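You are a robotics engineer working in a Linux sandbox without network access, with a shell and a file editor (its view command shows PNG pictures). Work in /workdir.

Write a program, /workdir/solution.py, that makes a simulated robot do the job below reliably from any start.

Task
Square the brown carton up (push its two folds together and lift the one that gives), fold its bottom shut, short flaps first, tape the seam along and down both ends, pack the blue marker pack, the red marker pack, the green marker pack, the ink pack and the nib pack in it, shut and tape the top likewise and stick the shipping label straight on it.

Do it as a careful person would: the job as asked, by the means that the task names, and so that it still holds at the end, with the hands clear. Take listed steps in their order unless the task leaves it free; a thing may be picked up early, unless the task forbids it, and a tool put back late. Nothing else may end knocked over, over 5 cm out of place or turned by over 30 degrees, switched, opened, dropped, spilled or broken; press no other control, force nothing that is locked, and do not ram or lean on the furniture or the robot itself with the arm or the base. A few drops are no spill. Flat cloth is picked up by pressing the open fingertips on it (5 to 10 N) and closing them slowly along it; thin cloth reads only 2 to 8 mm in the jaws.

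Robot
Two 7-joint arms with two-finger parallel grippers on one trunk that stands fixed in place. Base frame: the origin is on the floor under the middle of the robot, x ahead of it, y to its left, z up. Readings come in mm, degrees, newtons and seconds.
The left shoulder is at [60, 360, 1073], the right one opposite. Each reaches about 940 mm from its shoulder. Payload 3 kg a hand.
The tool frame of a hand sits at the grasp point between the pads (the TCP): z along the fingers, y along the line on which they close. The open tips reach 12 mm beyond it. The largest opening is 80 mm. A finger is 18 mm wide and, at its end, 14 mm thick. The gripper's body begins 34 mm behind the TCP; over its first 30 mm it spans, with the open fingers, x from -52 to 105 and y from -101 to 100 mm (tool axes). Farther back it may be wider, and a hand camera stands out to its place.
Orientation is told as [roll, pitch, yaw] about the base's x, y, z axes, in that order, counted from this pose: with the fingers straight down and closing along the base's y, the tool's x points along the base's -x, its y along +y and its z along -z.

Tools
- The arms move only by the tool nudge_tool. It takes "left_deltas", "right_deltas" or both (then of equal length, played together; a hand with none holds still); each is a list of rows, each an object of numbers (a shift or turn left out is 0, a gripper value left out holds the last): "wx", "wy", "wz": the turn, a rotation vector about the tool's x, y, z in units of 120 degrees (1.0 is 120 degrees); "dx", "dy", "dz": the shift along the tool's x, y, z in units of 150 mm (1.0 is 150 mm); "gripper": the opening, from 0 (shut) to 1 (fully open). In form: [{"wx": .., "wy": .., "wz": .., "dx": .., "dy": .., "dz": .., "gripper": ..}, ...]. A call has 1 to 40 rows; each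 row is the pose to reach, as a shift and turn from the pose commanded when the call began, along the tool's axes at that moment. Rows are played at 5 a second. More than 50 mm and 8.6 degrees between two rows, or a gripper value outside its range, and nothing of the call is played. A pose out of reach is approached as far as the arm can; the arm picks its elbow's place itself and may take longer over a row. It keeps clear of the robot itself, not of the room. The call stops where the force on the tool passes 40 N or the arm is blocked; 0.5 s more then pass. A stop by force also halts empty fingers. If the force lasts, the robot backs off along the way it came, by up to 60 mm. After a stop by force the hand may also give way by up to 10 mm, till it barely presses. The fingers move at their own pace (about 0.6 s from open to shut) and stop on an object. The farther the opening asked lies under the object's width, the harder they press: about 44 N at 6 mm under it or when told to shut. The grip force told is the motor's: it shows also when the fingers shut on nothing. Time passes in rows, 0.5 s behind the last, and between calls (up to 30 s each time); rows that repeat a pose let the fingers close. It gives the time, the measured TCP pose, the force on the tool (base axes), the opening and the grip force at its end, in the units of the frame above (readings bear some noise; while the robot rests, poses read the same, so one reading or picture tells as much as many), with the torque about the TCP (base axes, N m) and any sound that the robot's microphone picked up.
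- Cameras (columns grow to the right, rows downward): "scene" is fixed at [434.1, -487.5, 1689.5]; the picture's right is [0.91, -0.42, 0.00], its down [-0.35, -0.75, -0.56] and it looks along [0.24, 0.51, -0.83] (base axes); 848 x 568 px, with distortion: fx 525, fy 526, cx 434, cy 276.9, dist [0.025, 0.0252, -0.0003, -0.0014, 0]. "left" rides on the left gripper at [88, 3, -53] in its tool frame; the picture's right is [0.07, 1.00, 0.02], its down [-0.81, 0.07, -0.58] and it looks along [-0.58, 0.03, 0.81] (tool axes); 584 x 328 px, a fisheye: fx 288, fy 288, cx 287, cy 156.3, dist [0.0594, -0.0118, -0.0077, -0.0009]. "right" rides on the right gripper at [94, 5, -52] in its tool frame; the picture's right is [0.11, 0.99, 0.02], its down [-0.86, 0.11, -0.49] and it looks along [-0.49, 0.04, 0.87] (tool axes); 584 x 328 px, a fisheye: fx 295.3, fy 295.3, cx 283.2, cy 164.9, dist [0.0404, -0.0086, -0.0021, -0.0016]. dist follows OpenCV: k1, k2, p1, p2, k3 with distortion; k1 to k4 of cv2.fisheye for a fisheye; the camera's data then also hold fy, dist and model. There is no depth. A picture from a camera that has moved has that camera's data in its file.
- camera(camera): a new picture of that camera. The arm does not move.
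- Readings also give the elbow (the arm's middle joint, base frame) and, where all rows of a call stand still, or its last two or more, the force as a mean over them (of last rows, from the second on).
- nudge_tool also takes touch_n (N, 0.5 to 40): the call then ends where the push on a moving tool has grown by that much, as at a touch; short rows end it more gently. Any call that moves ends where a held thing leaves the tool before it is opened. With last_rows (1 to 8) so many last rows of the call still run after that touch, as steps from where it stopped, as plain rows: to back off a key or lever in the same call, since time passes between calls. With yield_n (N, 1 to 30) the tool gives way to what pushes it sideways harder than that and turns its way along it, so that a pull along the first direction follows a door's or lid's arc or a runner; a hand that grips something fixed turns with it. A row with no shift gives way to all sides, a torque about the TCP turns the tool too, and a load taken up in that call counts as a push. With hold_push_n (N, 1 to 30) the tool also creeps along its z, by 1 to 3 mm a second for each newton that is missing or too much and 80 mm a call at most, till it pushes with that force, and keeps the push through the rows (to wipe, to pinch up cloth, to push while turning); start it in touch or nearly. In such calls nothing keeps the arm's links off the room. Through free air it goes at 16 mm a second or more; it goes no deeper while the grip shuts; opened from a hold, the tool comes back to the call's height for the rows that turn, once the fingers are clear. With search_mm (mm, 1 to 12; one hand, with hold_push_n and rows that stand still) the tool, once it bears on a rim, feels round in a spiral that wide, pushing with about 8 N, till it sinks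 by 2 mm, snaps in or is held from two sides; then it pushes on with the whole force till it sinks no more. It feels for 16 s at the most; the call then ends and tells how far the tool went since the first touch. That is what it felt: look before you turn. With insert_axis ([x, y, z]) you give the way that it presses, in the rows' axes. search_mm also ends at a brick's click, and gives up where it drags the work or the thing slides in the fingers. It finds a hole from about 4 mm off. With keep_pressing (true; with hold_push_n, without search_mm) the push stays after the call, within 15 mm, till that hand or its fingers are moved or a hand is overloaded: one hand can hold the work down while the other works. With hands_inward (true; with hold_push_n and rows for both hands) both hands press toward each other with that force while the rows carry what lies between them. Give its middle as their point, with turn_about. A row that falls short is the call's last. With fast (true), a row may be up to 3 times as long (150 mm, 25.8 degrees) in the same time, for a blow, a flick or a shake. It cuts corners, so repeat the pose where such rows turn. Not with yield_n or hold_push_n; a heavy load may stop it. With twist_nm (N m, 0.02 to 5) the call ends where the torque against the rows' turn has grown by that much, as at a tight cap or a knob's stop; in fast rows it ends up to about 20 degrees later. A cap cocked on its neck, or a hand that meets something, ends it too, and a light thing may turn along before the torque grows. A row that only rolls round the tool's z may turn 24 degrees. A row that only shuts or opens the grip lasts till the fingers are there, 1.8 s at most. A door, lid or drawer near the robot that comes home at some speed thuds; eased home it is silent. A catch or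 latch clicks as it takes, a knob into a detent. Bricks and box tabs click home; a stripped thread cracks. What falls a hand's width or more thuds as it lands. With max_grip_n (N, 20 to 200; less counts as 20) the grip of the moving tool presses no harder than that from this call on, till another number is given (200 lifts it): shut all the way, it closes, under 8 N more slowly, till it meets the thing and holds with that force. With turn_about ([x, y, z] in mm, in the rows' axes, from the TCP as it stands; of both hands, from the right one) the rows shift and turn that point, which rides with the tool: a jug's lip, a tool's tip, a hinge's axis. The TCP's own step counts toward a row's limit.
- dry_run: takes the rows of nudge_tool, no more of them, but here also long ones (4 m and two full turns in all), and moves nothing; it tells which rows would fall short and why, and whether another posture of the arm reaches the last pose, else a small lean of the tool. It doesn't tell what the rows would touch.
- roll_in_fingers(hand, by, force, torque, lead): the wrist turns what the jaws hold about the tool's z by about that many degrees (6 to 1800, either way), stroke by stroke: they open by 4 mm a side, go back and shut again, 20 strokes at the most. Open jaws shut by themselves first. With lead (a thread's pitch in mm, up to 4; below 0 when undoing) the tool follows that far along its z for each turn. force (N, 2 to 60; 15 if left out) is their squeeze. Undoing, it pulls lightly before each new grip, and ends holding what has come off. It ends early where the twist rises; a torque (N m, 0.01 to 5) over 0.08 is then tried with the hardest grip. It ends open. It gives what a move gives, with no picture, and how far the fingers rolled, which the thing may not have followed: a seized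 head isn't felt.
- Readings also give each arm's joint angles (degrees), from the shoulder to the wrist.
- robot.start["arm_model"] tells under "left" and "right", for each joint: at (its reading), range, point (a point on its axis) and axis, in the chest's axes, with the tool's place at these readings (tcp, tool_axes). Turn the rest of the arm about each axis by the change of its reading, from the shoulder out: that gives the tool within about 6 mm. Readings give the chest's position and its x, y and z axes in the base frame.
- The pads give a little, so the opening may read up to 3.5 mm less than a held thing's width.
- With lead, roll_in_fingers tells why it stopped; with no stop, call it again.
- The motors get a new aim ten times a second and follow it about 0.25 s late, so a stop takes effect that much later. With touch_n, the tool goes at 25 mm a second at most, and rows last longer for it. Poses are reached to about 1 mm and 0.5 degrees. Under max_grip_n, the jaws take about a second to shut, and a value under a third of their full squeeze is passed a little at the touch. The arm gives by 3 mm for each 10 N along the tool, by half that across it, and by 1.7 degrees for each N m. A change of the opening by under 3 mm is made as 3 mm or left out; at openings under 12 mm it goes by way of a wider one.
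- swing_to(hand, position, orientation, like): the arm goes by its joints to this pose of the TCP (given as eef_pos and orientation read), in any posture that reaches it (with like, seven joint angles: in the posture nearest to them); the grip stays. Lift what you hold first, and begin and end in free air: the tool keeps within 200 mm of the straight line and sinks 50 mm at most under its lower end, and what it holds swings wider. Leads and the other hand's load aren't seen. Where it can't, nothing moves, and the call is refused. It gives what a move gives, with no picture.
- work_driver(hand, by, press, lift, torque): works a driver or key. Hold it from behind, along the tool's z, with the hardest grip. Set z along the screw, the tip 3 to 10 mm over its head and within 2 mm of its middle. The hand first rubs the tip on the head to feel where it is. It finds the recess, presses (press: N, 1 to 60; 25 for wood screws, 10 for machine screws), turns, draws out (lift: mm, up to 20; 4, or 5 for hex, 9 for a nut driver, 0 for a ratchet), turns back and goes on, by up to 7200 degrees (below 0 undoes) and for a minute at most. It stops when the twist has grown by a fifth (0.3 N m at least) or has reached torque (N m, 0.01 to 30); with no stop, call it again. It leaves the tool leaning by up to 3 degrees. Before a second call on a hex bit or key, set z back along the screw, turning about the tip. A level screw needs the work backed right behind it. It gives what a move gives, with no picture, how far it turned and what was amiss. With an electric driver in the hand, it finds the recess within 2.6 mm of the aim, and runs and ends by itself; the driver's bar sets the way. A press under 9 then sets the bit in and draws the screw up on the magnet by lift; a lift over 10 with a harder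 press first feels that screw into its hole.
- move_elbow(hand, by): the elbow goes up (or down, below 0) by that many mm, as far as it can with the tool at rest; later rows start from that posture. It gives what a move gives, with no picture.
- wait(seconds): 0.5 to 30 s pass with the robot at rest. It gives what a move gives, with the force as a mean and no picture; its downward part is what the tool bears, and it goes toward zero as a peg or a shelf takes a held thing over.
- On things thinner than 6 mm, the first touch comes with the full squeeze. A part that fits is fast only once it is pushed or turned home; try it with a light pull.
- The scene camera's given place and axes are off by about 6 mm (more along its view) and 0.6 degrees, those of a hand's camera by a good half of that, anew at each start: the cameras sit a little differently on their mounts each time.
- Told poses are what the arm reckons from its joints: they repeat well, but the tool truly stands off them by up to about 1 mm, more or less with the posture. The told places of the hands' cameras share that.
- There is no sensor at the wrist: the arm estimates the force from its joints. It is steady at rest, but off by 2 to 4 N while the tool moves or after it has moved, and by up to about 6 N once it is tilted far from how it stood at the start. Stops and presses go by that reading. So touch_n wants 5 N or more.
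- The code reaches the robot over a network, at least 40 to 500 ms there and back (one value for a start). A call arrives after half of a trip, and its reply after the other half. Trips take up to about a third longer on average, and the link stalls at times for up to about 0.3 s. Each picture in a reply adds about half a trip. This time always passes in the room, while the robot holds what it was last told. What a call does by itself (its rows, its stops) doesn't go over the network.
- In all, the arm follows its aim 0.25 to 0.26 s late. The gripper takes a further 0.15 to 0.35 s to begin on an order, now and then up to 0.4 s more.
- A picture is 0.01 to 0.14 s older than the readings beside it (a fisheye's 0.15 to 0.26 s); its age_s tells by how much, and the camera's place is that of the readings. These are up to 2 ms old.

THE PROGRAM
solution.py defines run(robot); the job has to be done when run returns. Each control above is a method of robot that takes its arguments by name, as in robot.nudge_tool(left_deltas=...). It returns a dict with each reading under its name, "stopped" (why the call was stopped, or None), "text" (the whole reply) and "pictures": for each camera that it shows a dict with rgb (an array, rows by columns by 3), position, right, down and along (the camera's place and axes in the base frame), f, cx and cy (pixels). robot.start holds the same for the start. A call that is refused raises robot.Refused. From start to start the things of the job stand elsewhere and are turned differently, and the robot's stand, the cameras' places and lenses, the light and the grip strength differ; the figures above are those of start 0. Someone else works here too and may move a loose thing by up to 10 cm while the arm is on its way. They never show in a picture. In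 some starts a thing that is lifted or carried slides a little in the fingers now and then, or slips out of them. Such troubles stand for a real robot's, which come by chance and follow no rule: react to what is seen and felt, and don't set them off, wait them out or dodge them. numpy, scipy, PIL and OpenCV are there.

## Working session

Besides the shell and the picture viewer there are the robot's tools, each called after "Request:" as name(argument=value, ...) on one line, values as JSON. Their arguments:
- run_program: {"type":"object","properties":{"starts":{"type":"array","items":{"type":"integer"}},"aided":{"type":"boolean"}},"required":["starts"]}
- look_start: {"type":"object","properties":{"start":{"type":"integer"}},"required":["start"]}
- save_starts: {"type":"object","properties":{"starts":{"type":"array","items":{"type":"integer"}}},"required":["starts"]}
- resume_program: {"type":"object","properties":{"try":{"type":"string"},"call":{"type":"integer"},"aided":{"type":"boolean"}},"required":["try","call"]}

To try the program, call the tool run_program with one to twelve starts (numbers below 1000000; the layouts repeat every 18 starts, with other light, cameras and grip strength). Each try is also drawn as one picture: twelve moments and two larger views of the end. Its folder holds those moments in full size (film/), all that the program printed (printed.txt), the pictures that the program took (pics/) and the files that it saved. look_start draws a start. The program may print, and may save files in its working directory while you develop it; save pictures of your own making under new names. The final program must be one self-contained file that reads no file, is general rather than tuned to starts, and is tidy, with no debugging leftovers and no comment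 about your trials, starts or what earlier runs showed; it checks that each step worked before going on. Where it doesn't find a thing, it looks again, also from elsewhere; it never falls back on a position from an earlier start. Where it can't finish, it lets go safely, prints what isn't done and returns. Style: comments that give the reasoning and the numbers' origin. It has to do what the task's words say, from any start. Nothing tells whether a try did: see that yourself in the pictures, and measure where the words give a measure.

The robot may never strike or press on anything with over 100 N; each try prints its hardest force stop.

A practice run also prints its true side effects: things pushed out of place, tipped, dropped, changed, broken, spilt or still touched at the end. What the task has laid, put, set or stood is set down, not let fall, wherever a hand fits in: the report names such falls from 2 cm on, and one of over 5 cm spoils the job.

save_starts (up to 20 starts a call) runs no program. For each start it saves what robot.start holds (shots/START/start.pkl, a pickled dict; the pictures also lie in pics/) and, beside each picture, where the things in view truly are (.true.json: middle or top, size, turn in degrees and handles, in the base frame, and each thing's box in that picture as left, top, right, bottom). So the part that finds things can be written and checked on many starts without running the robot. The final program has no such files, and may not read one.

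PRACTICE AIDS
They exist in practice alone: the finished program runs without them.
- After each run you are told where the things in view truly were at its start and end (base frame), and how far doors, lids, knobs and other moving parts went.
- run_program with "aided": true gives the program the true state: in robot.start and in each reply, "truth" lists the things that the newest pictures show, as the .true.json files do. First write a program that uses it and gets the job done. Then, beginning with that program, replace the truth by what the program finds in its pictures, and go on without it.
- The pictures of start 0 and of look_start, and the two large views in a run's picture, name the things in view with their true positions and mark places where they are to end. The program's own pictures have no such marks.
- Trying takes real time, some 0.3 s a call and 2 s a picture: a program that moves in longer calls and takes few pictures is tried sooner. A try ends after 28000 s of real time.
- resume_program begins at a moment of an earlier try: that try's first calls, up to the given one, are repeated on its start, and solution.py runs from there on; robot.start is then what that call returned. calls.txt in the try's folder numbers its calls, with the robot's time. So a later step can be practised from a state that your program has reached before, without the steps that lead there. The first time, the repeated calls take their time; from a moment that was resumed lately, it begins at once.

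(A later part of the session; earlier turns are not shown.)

View /workdir/tmp/m0.png

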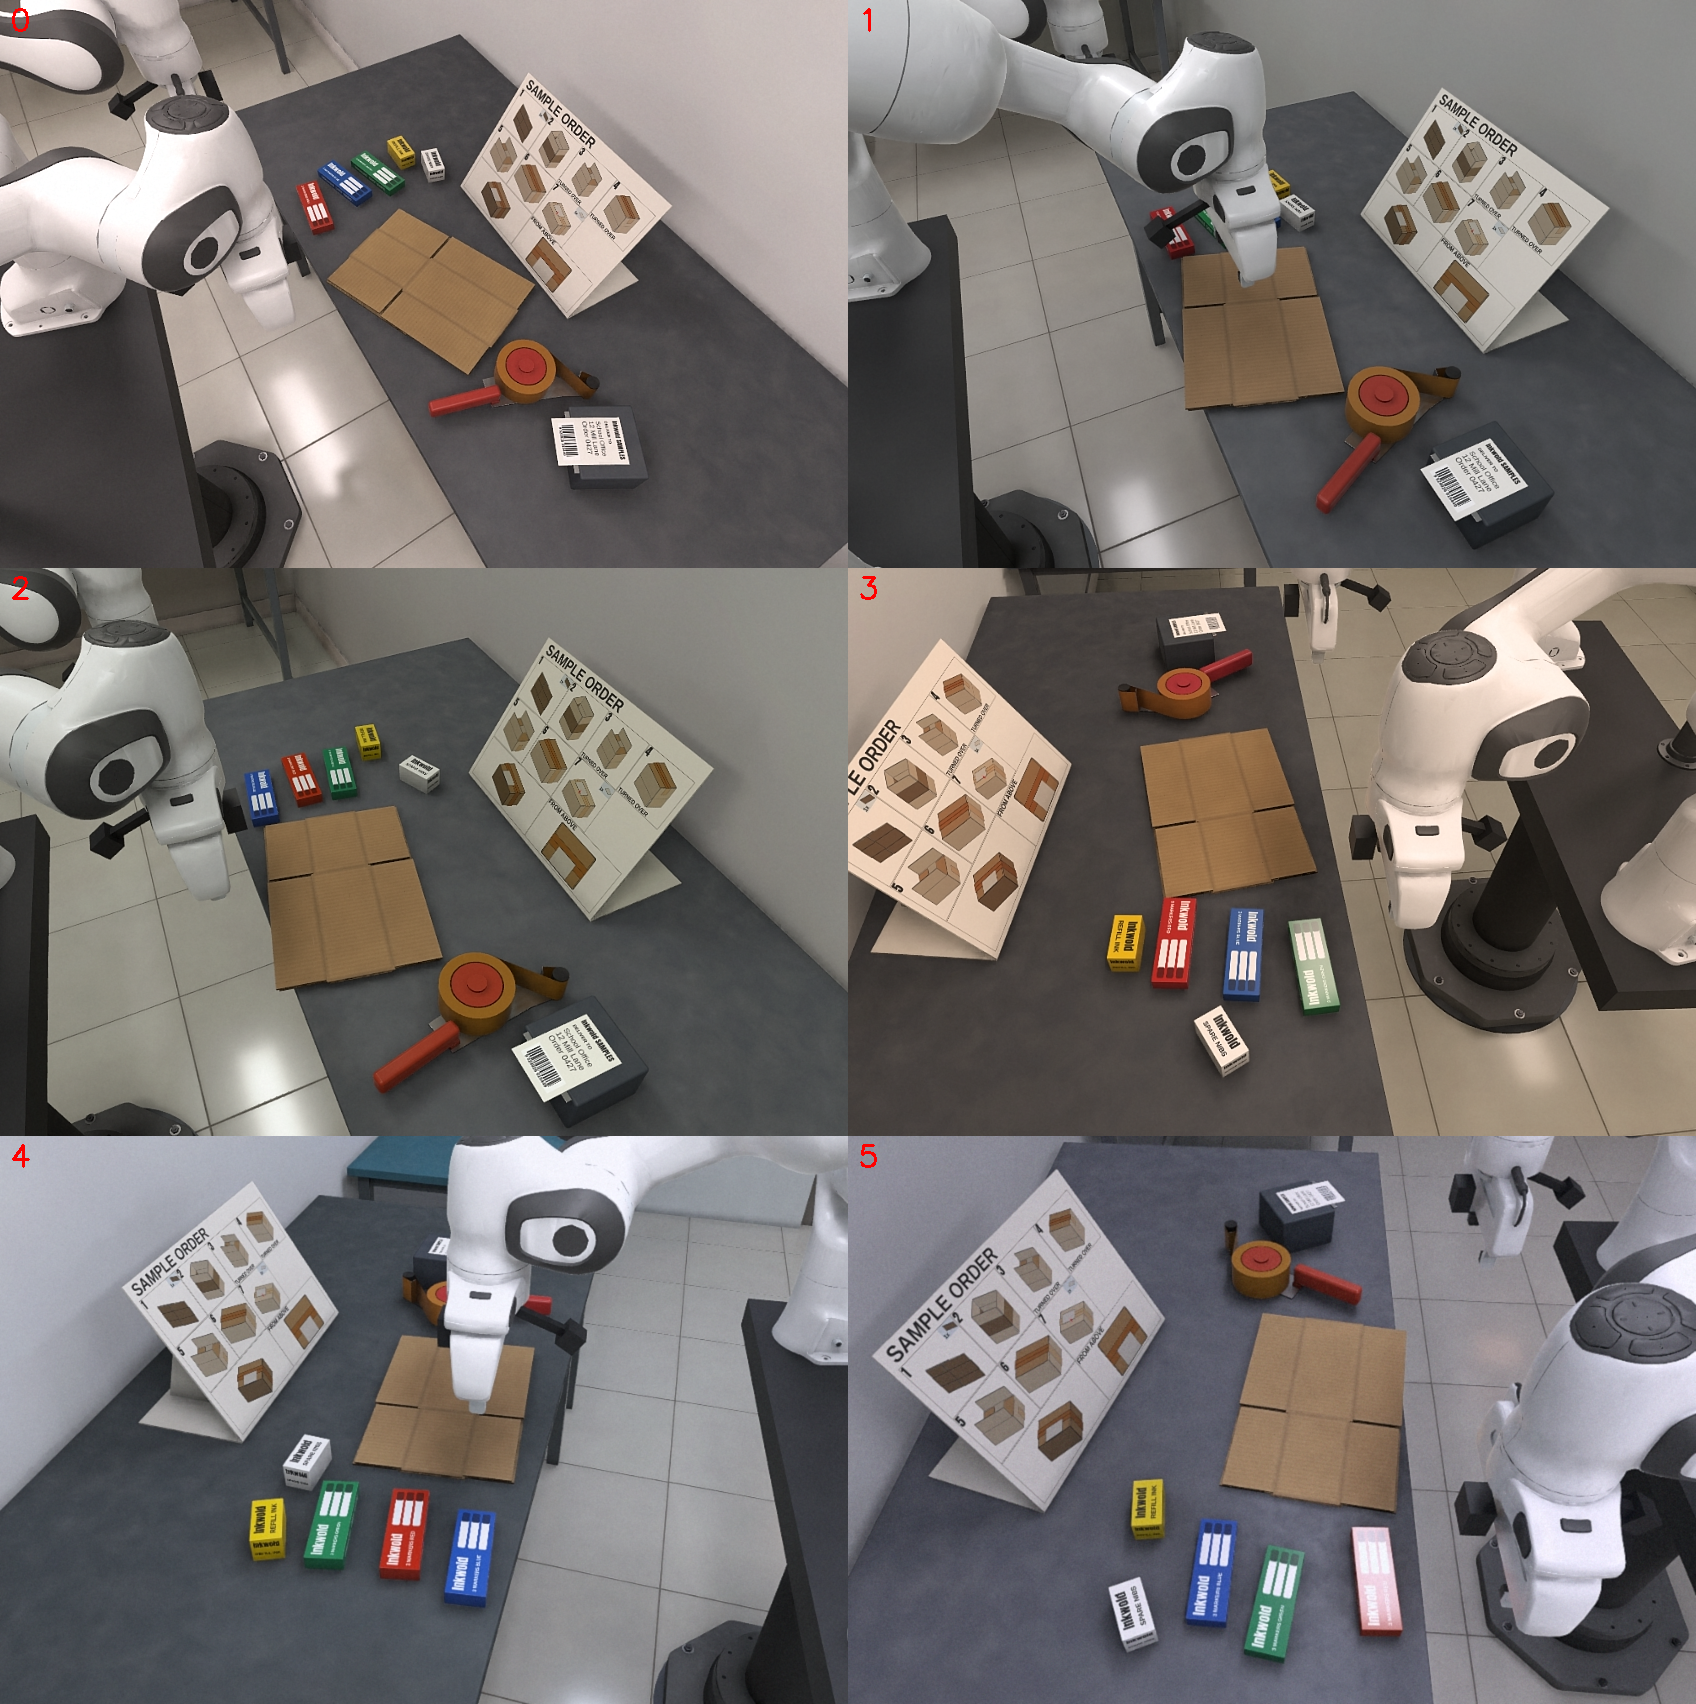

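View /workdir/tmp/m1.png

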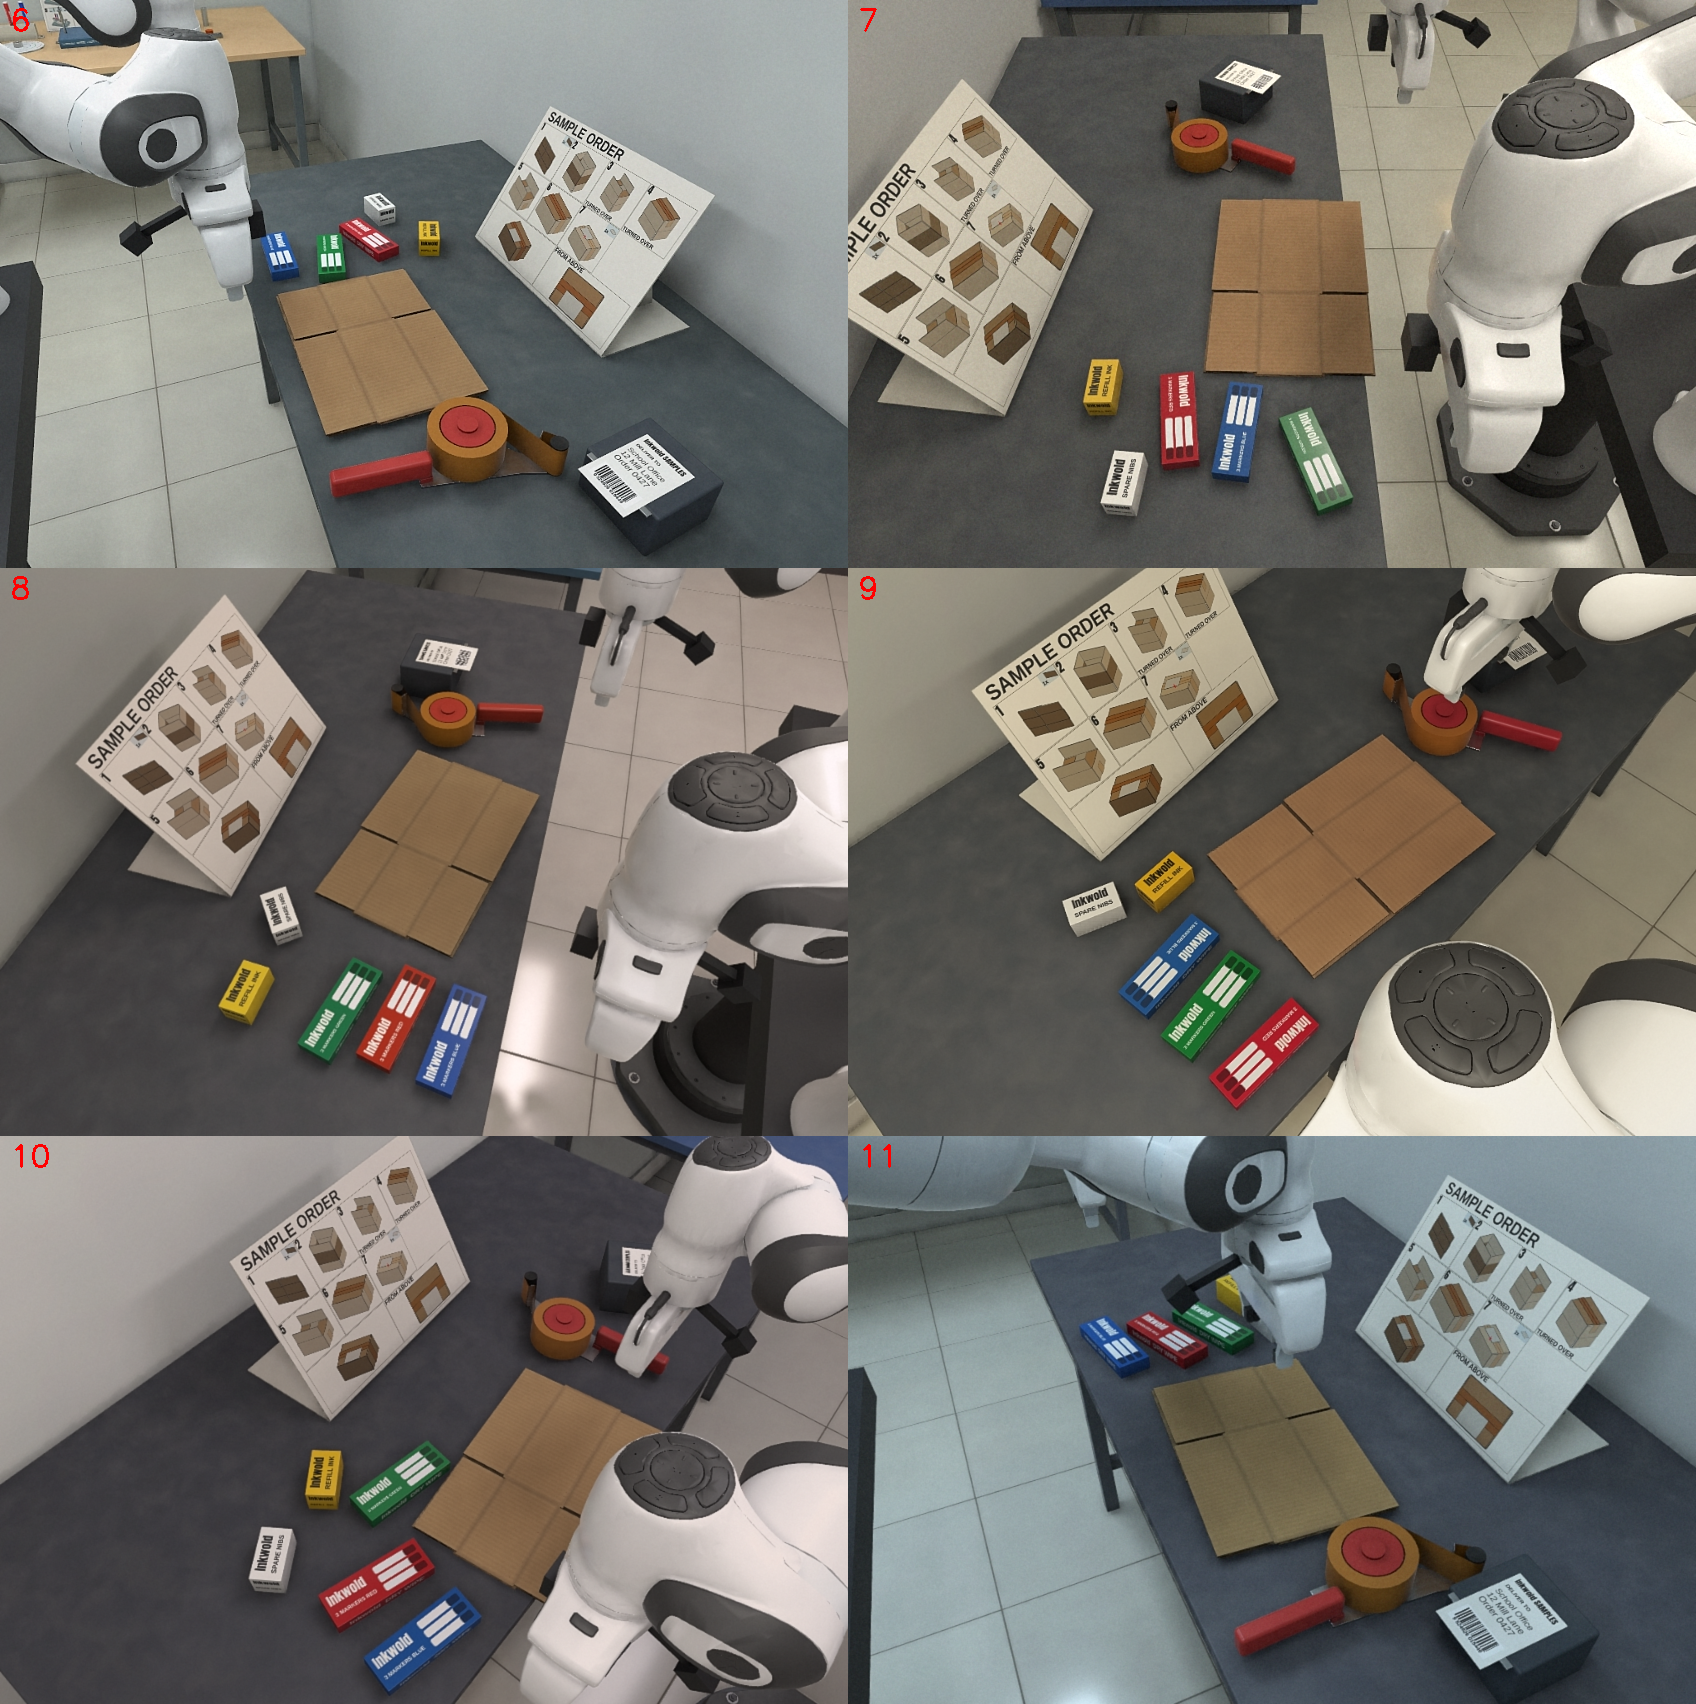

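View /workdir/tmp/m2.png

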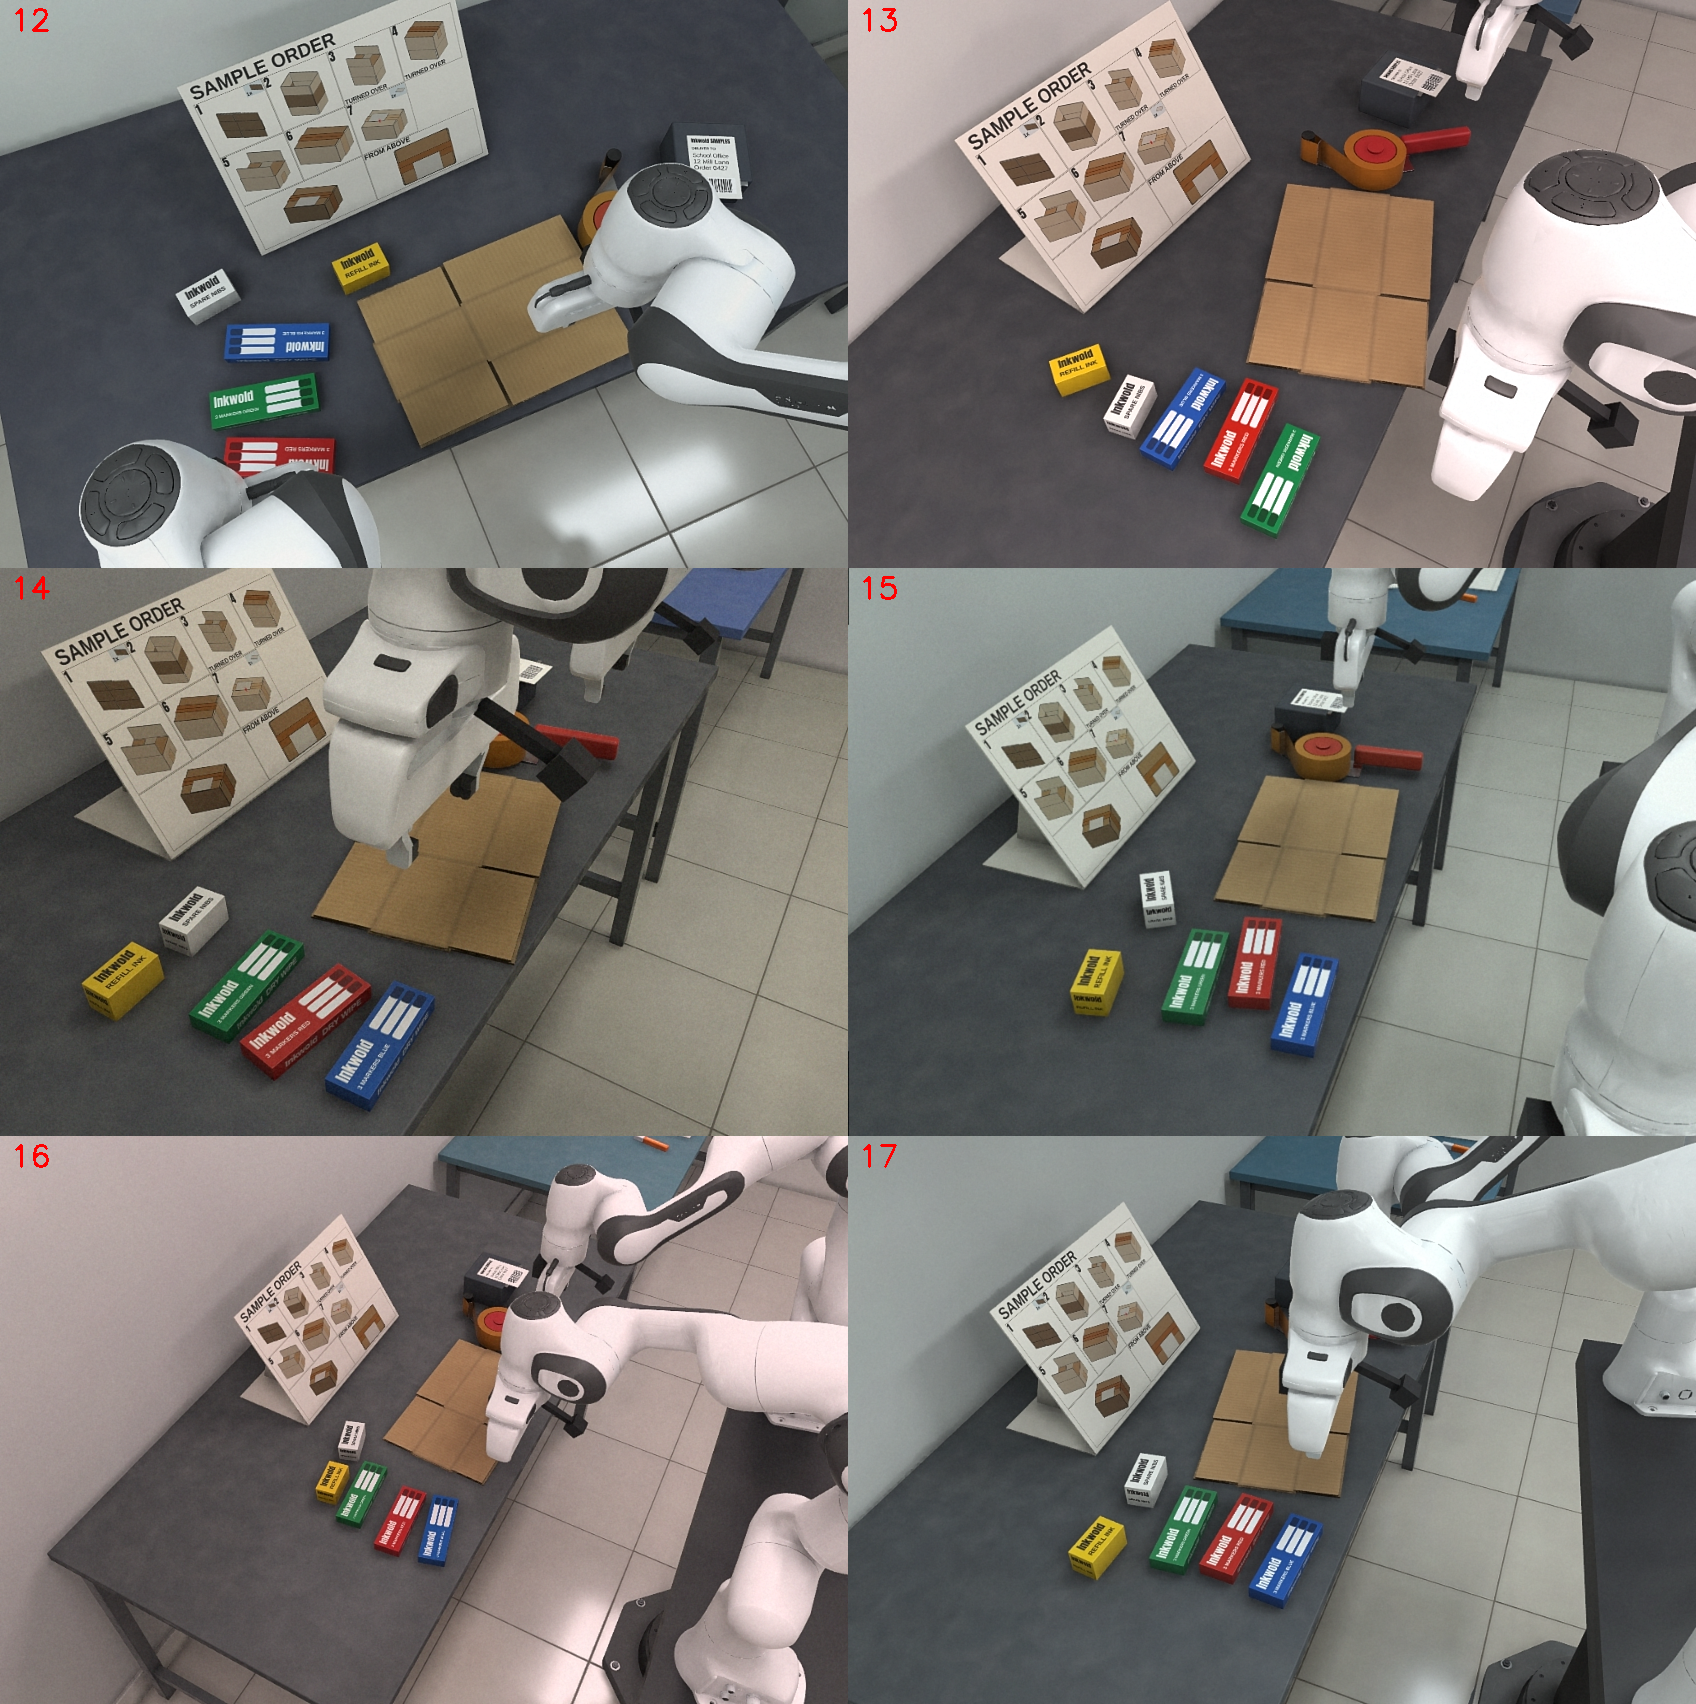

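```bash
cd /workdir; python3 -c "
import json
for i in [4,7,15,11]:
    seen={}
    for c in ['scene','left','right']:
        t=json.load(open(f'shots/{i}/pics/000_{c}.true.json'))
        for x in t['things']:
            x.pop('box',None)
            seen[x['name']+str(x.get('centre'))]=x
    print('---',i)
    for k in sorted(seen):
        if 'pack' not in k: print(seen[k])
names=set()
for i in range(18):
    for c in ['scene','left','right']:
        for x in json.load(open(f'shots/{i}/pics/000_{c}.true.json'))['things']: names.add(x['name'])
print(names)
import pickle
for i in range(18):
    d=pickle.load(open(f'shots/{i}/start.pkl','rb'))
    print(i,d['left_eef_pos'],d['left_orientation'],d['right_eef_pos'],d['right_orientation'],d['chest position'],[ (c,p['rgb'].shape,p['f'],p['model']) for c,p in d['pictures'].items()])
"
python3 -c "
import cv2,numpy as np
a=cv2.imread('/workdir/shots/6/pics/000_scene.png')[370:560,310:740]
b=cv2.imread('/workdir/shots/2/pics/000_scene.png')[370:560,310:740]
c=cv2.imread('/workdir/shots/13/pics/000_scene.png')[40:230,310:740]
cv2.imwrite('/workdir/tmp/a.png',cv2.resize(np.vstack([a,b,c]),None,fx=3,fy=3,interpolation=cv2.INTER_CUBIC))
a=cv2.imread('/workdir/shots/12/pics/000_scene.png')[0:270,160:500]
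cv2.imwrite('/workdir/tmp/b.png',cv2.resize(a,None,fx=4,fy=4,interpolation=cv2.INTER_CUBIC))
"
```

```text
--- 4
{'name': 'brown carton back bottom flap', 'centre': [611.0, -100.0, 751.0], 'handles': [[582.0, -136.0, 751.0]], 'moves': 'turns', 'axis': [0.02, -1.0, 0.0], 'pivot': [649.0, -99.0, 751.0], 'now': 0.0, 'shut_open': [90.0, 0.0]}
{'name': 'brown carton back top flap', 'centre': [789.0, -96.0, 751.0], 'handles': [[818.0, -96.0, 751.0]], 'moves': 'turns', 'axis': [-0.02, 1.0, 0.0], 'pivot': [750.0, -97.0, 751.0], 'now': 0.0, 'shut_open': [90.0, 0.0]}
{'name': 'brown carton back wall', 'centre': [700.0, -98.0, 751.0], 'moves': 'turns', 'axis': [-1.0, -0.02, 0.0], 'pivot': [702.0, -208.0, 749.0], 'now': 178.0, 'shut_open': [90.0, 0.0]}
{'name': 'brown carton front bottom flap', 'centre': [608.0, 50.0, 742.0], 'handles': [[578.0, 85.0, 742.0]], 'moves': 'turns', 'axis': [-0.02, 1.0, 0.0], 'pivot': [646.0, 51.0, 742.0], 'now': 0.0, 'shut_open': [90.0, 0.0]}
{'name': 'brown carton inside', 'top': [652.0, 51.0, 818.0], 'size': [208.0, 138.0], 'yaw': -89.0}
{'name': 'brown carton left bottom flap', 'centre': [611.0, 85.0, 748.0], 'handles': [[582.0, 61.0, 749.0]], 'moves': 'turns', 'axis': [0.02, -1.0, 0.03], 'pivot': [650.0, 86.0, 748.0], 'now': 0.0, 'shut_open': [90.0, 0.0]}
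{'name': 'brown carton left wall', 'centre': [696.0, 87.0, 748.0], 'moves': 'turns', 'axis': [-1.0, -0.02, 0.0], 'pivot': [698.0, 12.0, 749.0], 'now': 2.0, 'shut_open': [90.0, 0.0]}
{'name': 'brown carton', 'centre': [697.0, 52.0, 742.0], 'size': [220.0, 101.0, 4.0], 'yaw': -89.0, 'tilt': 0, 'foot_top_z': [740.0, 743.0]}
{'name': 'label feeder', 'centre': [789.0, -463.0, 777.0], 'size': [120.0, 118.0, 75.0], 'yaw': -95.0, 'tilt': 0, 'foot_top_z': [740.0, 815.0]}
{'name': 'red tape gun', 'centre': [710.0, -317.0, 769.0], 'size': [307.0, 125.0, 58.0], 'yaw': 1.0, 'tilt': 0, 'foot_top_z': [740.0, 798.0], 'handles': [[616.0, -336.0, 769.0]]}
{'name': 'shipping label', 'centre': [764.0, -461.0, 815.0], 'size': [76.0, 114.0, 0.0], 'yaw': -95.0, 'tilt': 0, 'foot_top_z': [814.0, 816.0]}
--- 7
{'name': 'brown carton back bottom flap', 'centre': [544.0, -7.0, 755.0], 'handles': [[515.0, -43.0, 755.0]], 'moves': 'turns', 'axis': [0.0, -1.0, 0.0], 'pivot': [582.0, -7.0, 755.0], 'now': 0.0, 'shut_open': [90.0, 0.0]}
{'name': 'brown carton back top flap', 'centre': [722.0, -7.0, 755.0], 'handles': [[752.0, -7.0, 755.0]], 'moves': 'turns', 'axis': [0.0, 1.0, 0.0], 'pivot': [684.0, -7.0, 755.0], 'now': 0.0, 'shut_open': [90.0, 0.0]}
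{'name': 'brown carton back wall', 'centre': [633.0, -7.0, 755.0], 'moves': 'turns', 'axis': [-1.0, 0.0, 0.0], 'pivot': [633.0, -117.0, 753.0], 'now': 178.0, 'shut_open': [90.0, 0.0]}
{'name': 'brown carton front bottom flap', 'centre': [544.0, 143.0, 746.0], 'handles': [[514.0, 178.0, 746.0]], 'moves': 'turns', 'axis': [0.0, 1.0, 0.0], 'pivot': [582.0, 143.0, 746.0], 'now': 0.0, 'shut_open': [90.0, 0.0]}
{'name': 'brown carton front top flap', 'centre': [721.0, 143.0, 746.0], 'handles': [[751.0, 143.0, 746.0]], 'moves': 'turns', 'axis': [0.0, -1.0, 0.0], 'pivot': [683.0, 143.0, 746.0], 'now': 0.0, 'shut_open': [90.0, 0.0]}
{'name': 'brown carton inside', 'top': [588.0, 143.0, 823.0], 'size': [208.0, 138.0], 'yaw': -90.0}
{'name': 'brown carton left bottom flap', 'centre': [547.0, 178.0, 752.0], 'handles': [[518.0, 154.0, 753.0]], 'moves': 'turns', 'axis': [0.0, -1.0, 0.03], 'pivot': [585.0, 178.0, 752.0], 'now': 0.0, 'shut_open': [90.0, 0.0]}
{'name': 'brown carton left top flap', 'centre': [717.0, 178.0, 752.0], 'handles': [[747.0, 178.0, 752.0]], 'moves': 'turns', 'axis': [0.0, 1.0, -0.03], 'pivot': [679.0, 178.0, 752.0], 'now': 0.0, 'shut_open': [90.0, 0.0]}
{'name': 'brown carton left wall', 'centre': [632.0, 178.0, 752.0], 'moves': 'turns', 'axis': [-1.0, 0.0, 0.0], 'pivot': [633.0, 103.0, 753.0], 'now': 2.0, 'shut_open': [90.0, 0.0]}
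{'name': 'brown carton', 'centre': [632.0, 143.0, 746.0], 'size': [220.0, 101.0, 4.0], 'yaw': -90.0, 'tilt': 0, 'foot_top_z': [744.0, 748.0]}
{'name': 'shipping label', 'centre': [726.0, -420.0, 819.0], 'size': [76.0, 114.0, 0.0], 'yaw': -119.0, 'tilt': 0, 'foot_top_z': [819.0, 820.0]}
--- 15
{'name': 'brown carton back bottom flap', 'centre': [584.0, -180.0, 745.0], 'handles': [[555.0, -216.0, 745.0]], 'moves': 'turns', 'axis': [0.01, -1.0, 0.0], 'pivot': [623.0, -179.0, 745.0], 'now': 0.0, 'shut_open': [90.0, 0.0]}
{'name': 'brown carton back top flap', 'centre': [762.0, -177.0, 745.0], 'handles': [[792.0, -177.0, 745.0]], 'moves': 'turns', 'axis': [-0.01, 1.0, 0.0], 'pivot': [724.0, -178.0, 745.0], 'now': 0.0, 'shut_open': [90.0, 0.0]}
{'name': 'brown carton back wall', 'centre': [673.0, -179.0, 745.0], 'moves': 'turns', 'axis': [-1.0, -0.01, 0.0], 'pivot': [675.0, -289.0, 744.0], 'now': 178.0, 'shut_open': [90.0, 0.0]}
{'name': 'brown carton front bottom flap', 'centre': [583.0, -30.0, 736.0], 'handles': [[552.0, 5.0, 736.0]], 'moves': 'turns', 'axis': [-0.01, 1.0, 0.0], 'pivot': [621.0, -29.0, 736.0], 'now': 0.0, 'shut_open': [90.0, 0.0]}
{'name': 'brown carton inside', 'top': [627.0, -29.0, 813.0], 'size': [208.0, 138.0], 'yaw': -89.0}
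{'name': 'brown carton left bottom flap', 'centre': [586.0, 5.0, 743.0], 'handles': [[557.0, -19.0, 744.0]], 'moves': 'turns', 'axis': [0.01, -1.0, 0.03], 'pivot': [624.0, 6.0, 743.0], 'now': 0.0, 'shut_open': [90.0, 0.0]}
{'name': 'brown carton left wall', 'centre': [671.0, 6.0, 743.0], 'moves': 'turns', 'axis': [-1.0, -0.01, 0.0], 'pivot': [672.0, -69.0, 744.0], 'now': 2.0, 'shut_open': [90.0, 0.0]}
{'name': 'brown carton right bottom flap', 'centre': [589.0, -215.0, 739.0], 'handles': [[559.0, -191.0, 738.0]], 'moves': 'turns', 'axis': [-0.01, 1.0, -0.03], 'pivot': [627.0, -214.0, 739.0], 'now': -0.0, 'shut_open': [90.0, 0.0]}
{'name': 'brown carton', 'centre': [671.0, -29.0, 736.0], 'size': [220.0, 101.0, 4.0], 'yaw': -89.0, 'tilt': 0, 'foot_top_z': [735.0, 738.0]}
{'name': 'red tape gun', 'centre': [667.0, -356.0, 764.0], 'size': [307.0, 125.0, 58.0], 'yaw': 0.0, 'tilt': 0, 'foot_top_z': [735.0, 793.0], 'handles': [[573.0, -373.0, 764.0]]}
{'name': 'shipping label', 'centre': [733.0, -499.0, 810.0], 'size': [76.0, 114.0, 0.0], 'yaw': -97.0, 'tilt': 0, 'foot_top_z': [809.0, 810.0]}
--- 11
{'name': 'brown carton back bottom flap', 'centre': [629.0, 3.0, 746.0], 'handles': [[598.0, -32.0, 746.0]], 'moves': 'turns', 'axis': [-0.02, -1.0, 0.0], 'pivot': [667.0, 2.0, 746.0], 'now': 0.0, 'shut_open': [90.0, 0.0]}
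{'name': 'brown carton back top flap', 'centre': [806.0, -1.0, 746.0], 'handles': [[836.0, -2.0, 746.0]], 'moves': 'turns', 'axis': [0.02, 1.0, 0.0], 'pivot': [768.0, 0.0, 746.0], 'now': 0.0, 'shut_open': [90.0, 0.0]}
{'name': 'brown carton back wall', 'centre': [717.0, 1.0, 746.0], 'moves': 'turns', 'axis': [-1.0, 0.02, 0.0], 'pivot': [715.0, -109.0, 745.0], 'now': 178.0, 'shut_open': [90.0, 0.0]}
{'name': 'brown carton inside', 'top': [676.0, 152.0, 814.0], 'size': [208.0, 138.0], 'yaw': -91.0}
{'name': 'brown carton left bottom flap', 'centre': [637.0, 188.0, 744.0], 'handles': [[606.0, 164.0, 745.0]], 'moves': 'turns', 'axis': [-0.02, -1.0, 0.03], 'pivot': [675.0, 187.0, 744.0], 'now': 0.0, 'shut_open': [90.0, 0.0]}
{'name': 'brown carton right bottom flap', 'centre': [632.0, -32.0, 740.0], 'handles': [[603.0, -8.0, 739.0]], 'moves': 'turns', 'axis': [0.02, 1.0, -0.03], 'pivot': [670.0, -33.0, 740.0], 'now': -0.0, 'shut_open': [90.0, 0.0]}
{'name': 'brown carton right top flap', 'centre': [802.0, -36.0, 740.0], 'handles': [[831.0, -37.0, 740.0]], 'moves': 'turns', 'axis': [-0.02, -1.0, 0.03], 'pivot': [763.0, -35.0, 740.0], 'now': -0.0, 'shut_open': [90.0, 0.0]}
{'name': 'brown carton right wall', 'centre': [717.0, -35.0, 740.0], 'moves': 'turns', 'axis': [-1.0, 0.02, 0.0], 'pivot': [718.0, 41.0, 739.0], 'now': 2.0, 'shut_open': [90.0, 0.0]}
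{'name': 'brown carton', 'centre': [721.0, 151.0, 737.0], 'size': [220.0, 101.0, 4.0], 'yaw': -91.0, 'tilt': 0, 'foot_top_z': [736.0, 739.0]}
{'name': 'red tape gun', 'centre': [719.0, -207.0, 765.0], 'size': [307.0, 125.0, 58.0], 'yaw': 5.0, 'tilt': 0, 'foot_top_z': [736.0, 794.0], 'handles': [[627.0, -233.0, 765.0]]}
{'name': 'shipping label', 'centre': [829.0, -339.0, 811.0], 'size': [76.0, 114.0, 0.0], 'yaw': -86.0, 'tilt': 0, 'foot_top_z': [810.0, 811.0]}
{'brown carton back bottom flap', 'brown carton left bottom flap', 'label feeder', 'brown carton right bottom flap', 'brown carton inside', 'brown carton front top flap', 'red tape gun', 'ink pack', 'brown carton right top flap', 'nib pack', 'brown carton back top flap', 'brown carton back wall', 'brown carton', 'brown carton right wall', 'brown carton left wall', 'brown carton front bottom flap', 'brown carton left top flap', 'shipping label', 'marker pack'}
0 [392.0, 331.7, 1069.2] [0.1, 0.0, 0.0] [408.4, -41.8, 1083.9] [0.0, 0.0, 0.0] [-0.2, -0.1, 1073.0] [('scene', (568, 848, 3), 525.0, 'radial'), ('right', (328, 584, 3), 295.3, 'fisheye'), ('left', (328, 584, 3), 288.0, 'fisheye')]
1 [504.6, 308.0, 1015.5] [0.0, 0.0, 0.0] [598.9, -159.3, 1009.5] [0.0, 0.0, 0.0] [0.0, 0.0, 1073.0] [('scene', (568, 848, 3), 593.6, 'radial'), ('right', (328, 584, 3), 311.1, 'fisheye'), ('left', (328, 584, 3), 278.8, 'fisheye')]
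2 [450.7, 351.5, 1001.8] [-0.1, 0.0, 0.2] [483.2, -42.6, 1010.8] [-0.1, 0.0, 0.1] [-0.1, -0.0, 1073.0] [('scene', (568, 848, 3), 625.9, 'radial'), ('right', (328, 584, 3), 294.9, 'fisheye'), ('left', (328, 584, 3), 303.7, 'fisheye')]
3 [521.8, 455.2, 982.9] [0.0, 0.0, -0.2] [570.6, -4.0, 999.0] [0.0, 0.1, -0.1] [-0.1, 0.0, 1073.1] [('scene', (568, 848, 3), 612.2, 'radial'), ('right', (328, 584, 3), 288.2, 'fisheye'), ('left', (328, 584, 3), 293.9, 'fisheye')]
4 [600.7, 303.7, 1040.3] [0.0, -0.1, 0.0] [644.9, -204.3, 1011.2] [0.0, 0.0, -0.1] [-0.0, 0.0, 1073.0] [('scene', (568, 848, 3), 795.0, 'radial'), ('right', (328, 584, 3), 280.9, 'fisheye'), ('left', (328, 584, 3), 300.2, 'fisheye')]
5 [541.1, 412.4, 996.6] [0.0, 0.0, 0.0] [483.4, -49.5, 1012.4] [0.0, 0.0, -0.2] [-0.0, 0.0, 1073.1] [('scene', (568, 848, 3), 655.7, 'radial'), ('right', (328, 584, 3), 273.0, 'fisheye'), ('left', (328, 584, 3), 291.7, 'fisheye')]
6 [504.6, 388.5, 1020.3] [0.0, 0.0, 0.0] [479.1, -76.2, 987.8] [0.0, 0.0, 0.0] [0.1, -0.1, 1072.8] [('scene', (568, 848, 3), 629.3, 'radial'), ('right', (328, 584, 3), 305.9, 'fisheye'), ('left', (328, 584, 3), 304.9, 'fisheye')]
7 [490.7, 452.5, 1060.9] [0.0, -0.1, 0.0] [480.9, -65.9, 1046.1] [0.0, -0.1, 0.0] [0.1, -0.0, 1073.0] [('scene', (568, 848, 3), 634.7, 'radial'), ('right', (328, 584, 3), 317.2, 'fisheye'), ('left', (328, 584, 3), 294.5, 'fisheye')]
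8 [416.7, 404.9, 1006.3] [0.0, 0.0, 0.1] [521.1, -13.4, 1050.0] [0.0, 0.0, 0.0] [-0.2, -0.0, 1073.2] [('scene', (568, 848, 3), 591.1, 'radial'), ('right', (328, 584, 3), 275.4, 'fisheye'), ('left', (328, 584, 3), 309.3, 'fisheye')]
9 [438.2, 358.9, 1074.5] [0.0, -0.1, 0.1] [677.0, -113.7, 1062.0] [0.0, 0.0, 0.1] [0.0, -0.1, 1073.3] [('scene', (568, 848, 3), 685.8, 'radial'), ('right', (328, 584, 3), 303.1, 'fisheye'), ('left', (328, 584, 3), 304.8, 'fisheye')]
10 [492.5, 363.2, 1007.1] [0.0, -0.1, -0.1] [620.3, -41.0, 978.1] [0.0, 0.0, 0.0] [0.1, -0.0, 1072.7] [('scene', (568, 848, 3), 677.1, 'radial'), ('right', (328, 584, 3), 290.5, 'fisheye'), ('left', (328, 584, 3), 300.9, 'fisheye')]
11 [557.1, 385.5, 1007.2] [0.0, 0.0, -0.1] [678.7, -37.7, 1018.3] [0.0, 0.0, 0.0] [-0.0, -0.3, 1073.1] [('scene', (568, 848, 3), 721.5, 'radial'), ('right', (328, 584, 3), 313.9, 'fisheye'), ('left', (328, 584, 3), 303.7, 'fisheye')]
12 [482.1, 448.9, 1024.4] [0.0, 0.0, 0.0] [576.5, -29.0, 986.6] [0.1, -0.1, 0.0] [0.1, 0.1, 1073.0] [('scene', (568, 848, 3), 724.9, 'radial'), ('right', (328, 584, 3), 312.4, 'fisheye'), ('left', (328, 584, 3), 305.8, 'fisheye')]
13 [440.7, 339.7, 1016.8] [0.0, 0.0, 0.0] [588.3, -111.4, 1059.1] [0.0, 0.0, 0.0] [-0.0, -0.2, 1072.9] [('scene', (568, 848, 3), 680.4, 'radial'), ('right', (328, 584, 3), 309.2, 'fisheye'), ('left', (328, 584, 3), 308.5, 'fisheye')]
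14 [539.8, 347.7, 1067.4] [0.0, 0.0, -0.1] [546.7, -97.2, 985.0] [0.0, 0.0, 0.0] [0.0, 0.0, 1073.1] [('scene', (568, 848, 3), 784.2, 'radial'), ('right', (328, 584, 3), 291.0, 'fisheye'), ('left', (328, 584, 3), 310.9, 'fisheye')]
15 [346.0, 667.6, 1040.7] [0.0, 0.0, -0.1] [630.7, -196.9, 989.6] [0.0, 0.0, 0.0] [0.1, 0.2, 1073.1] [('scene', (568, 848, 3), 795.0, 'radial'), ('right', (328, 584, 3), 307.7, 'fisheye'), ('left', (328, 584, 3), 303.8, 'fisheye')]
16 [499.5, 295.2, 1081.8] [0.0, 0.0, 0.0] [571.4, -108.1, 1046.3] [0.0, 0.0, 0.0] [0.2, 0.1, 1073.2] [('scene', (568, 848, 3), 771.6, 'radial'), ('right', (328, 584, 3), 289.9, 'fisheye'), ('left', (328, 584, 3), 296.9, 'fisheye')]
17 [571.6, 266.8, 1068.5] [0.0, 0.0, -0.1] [606.5, -168.6, 979.8] [0.0, 0.0, 0.0] [0.1, 0.0, 1073.1] [('scene', (568, 848, 3), 764.0, 'radial'), ('right', (328, 584, 3), 307.3, 'fisheye'), ('left', (328, 584, 3), 302.8, 'fisheye')]
```

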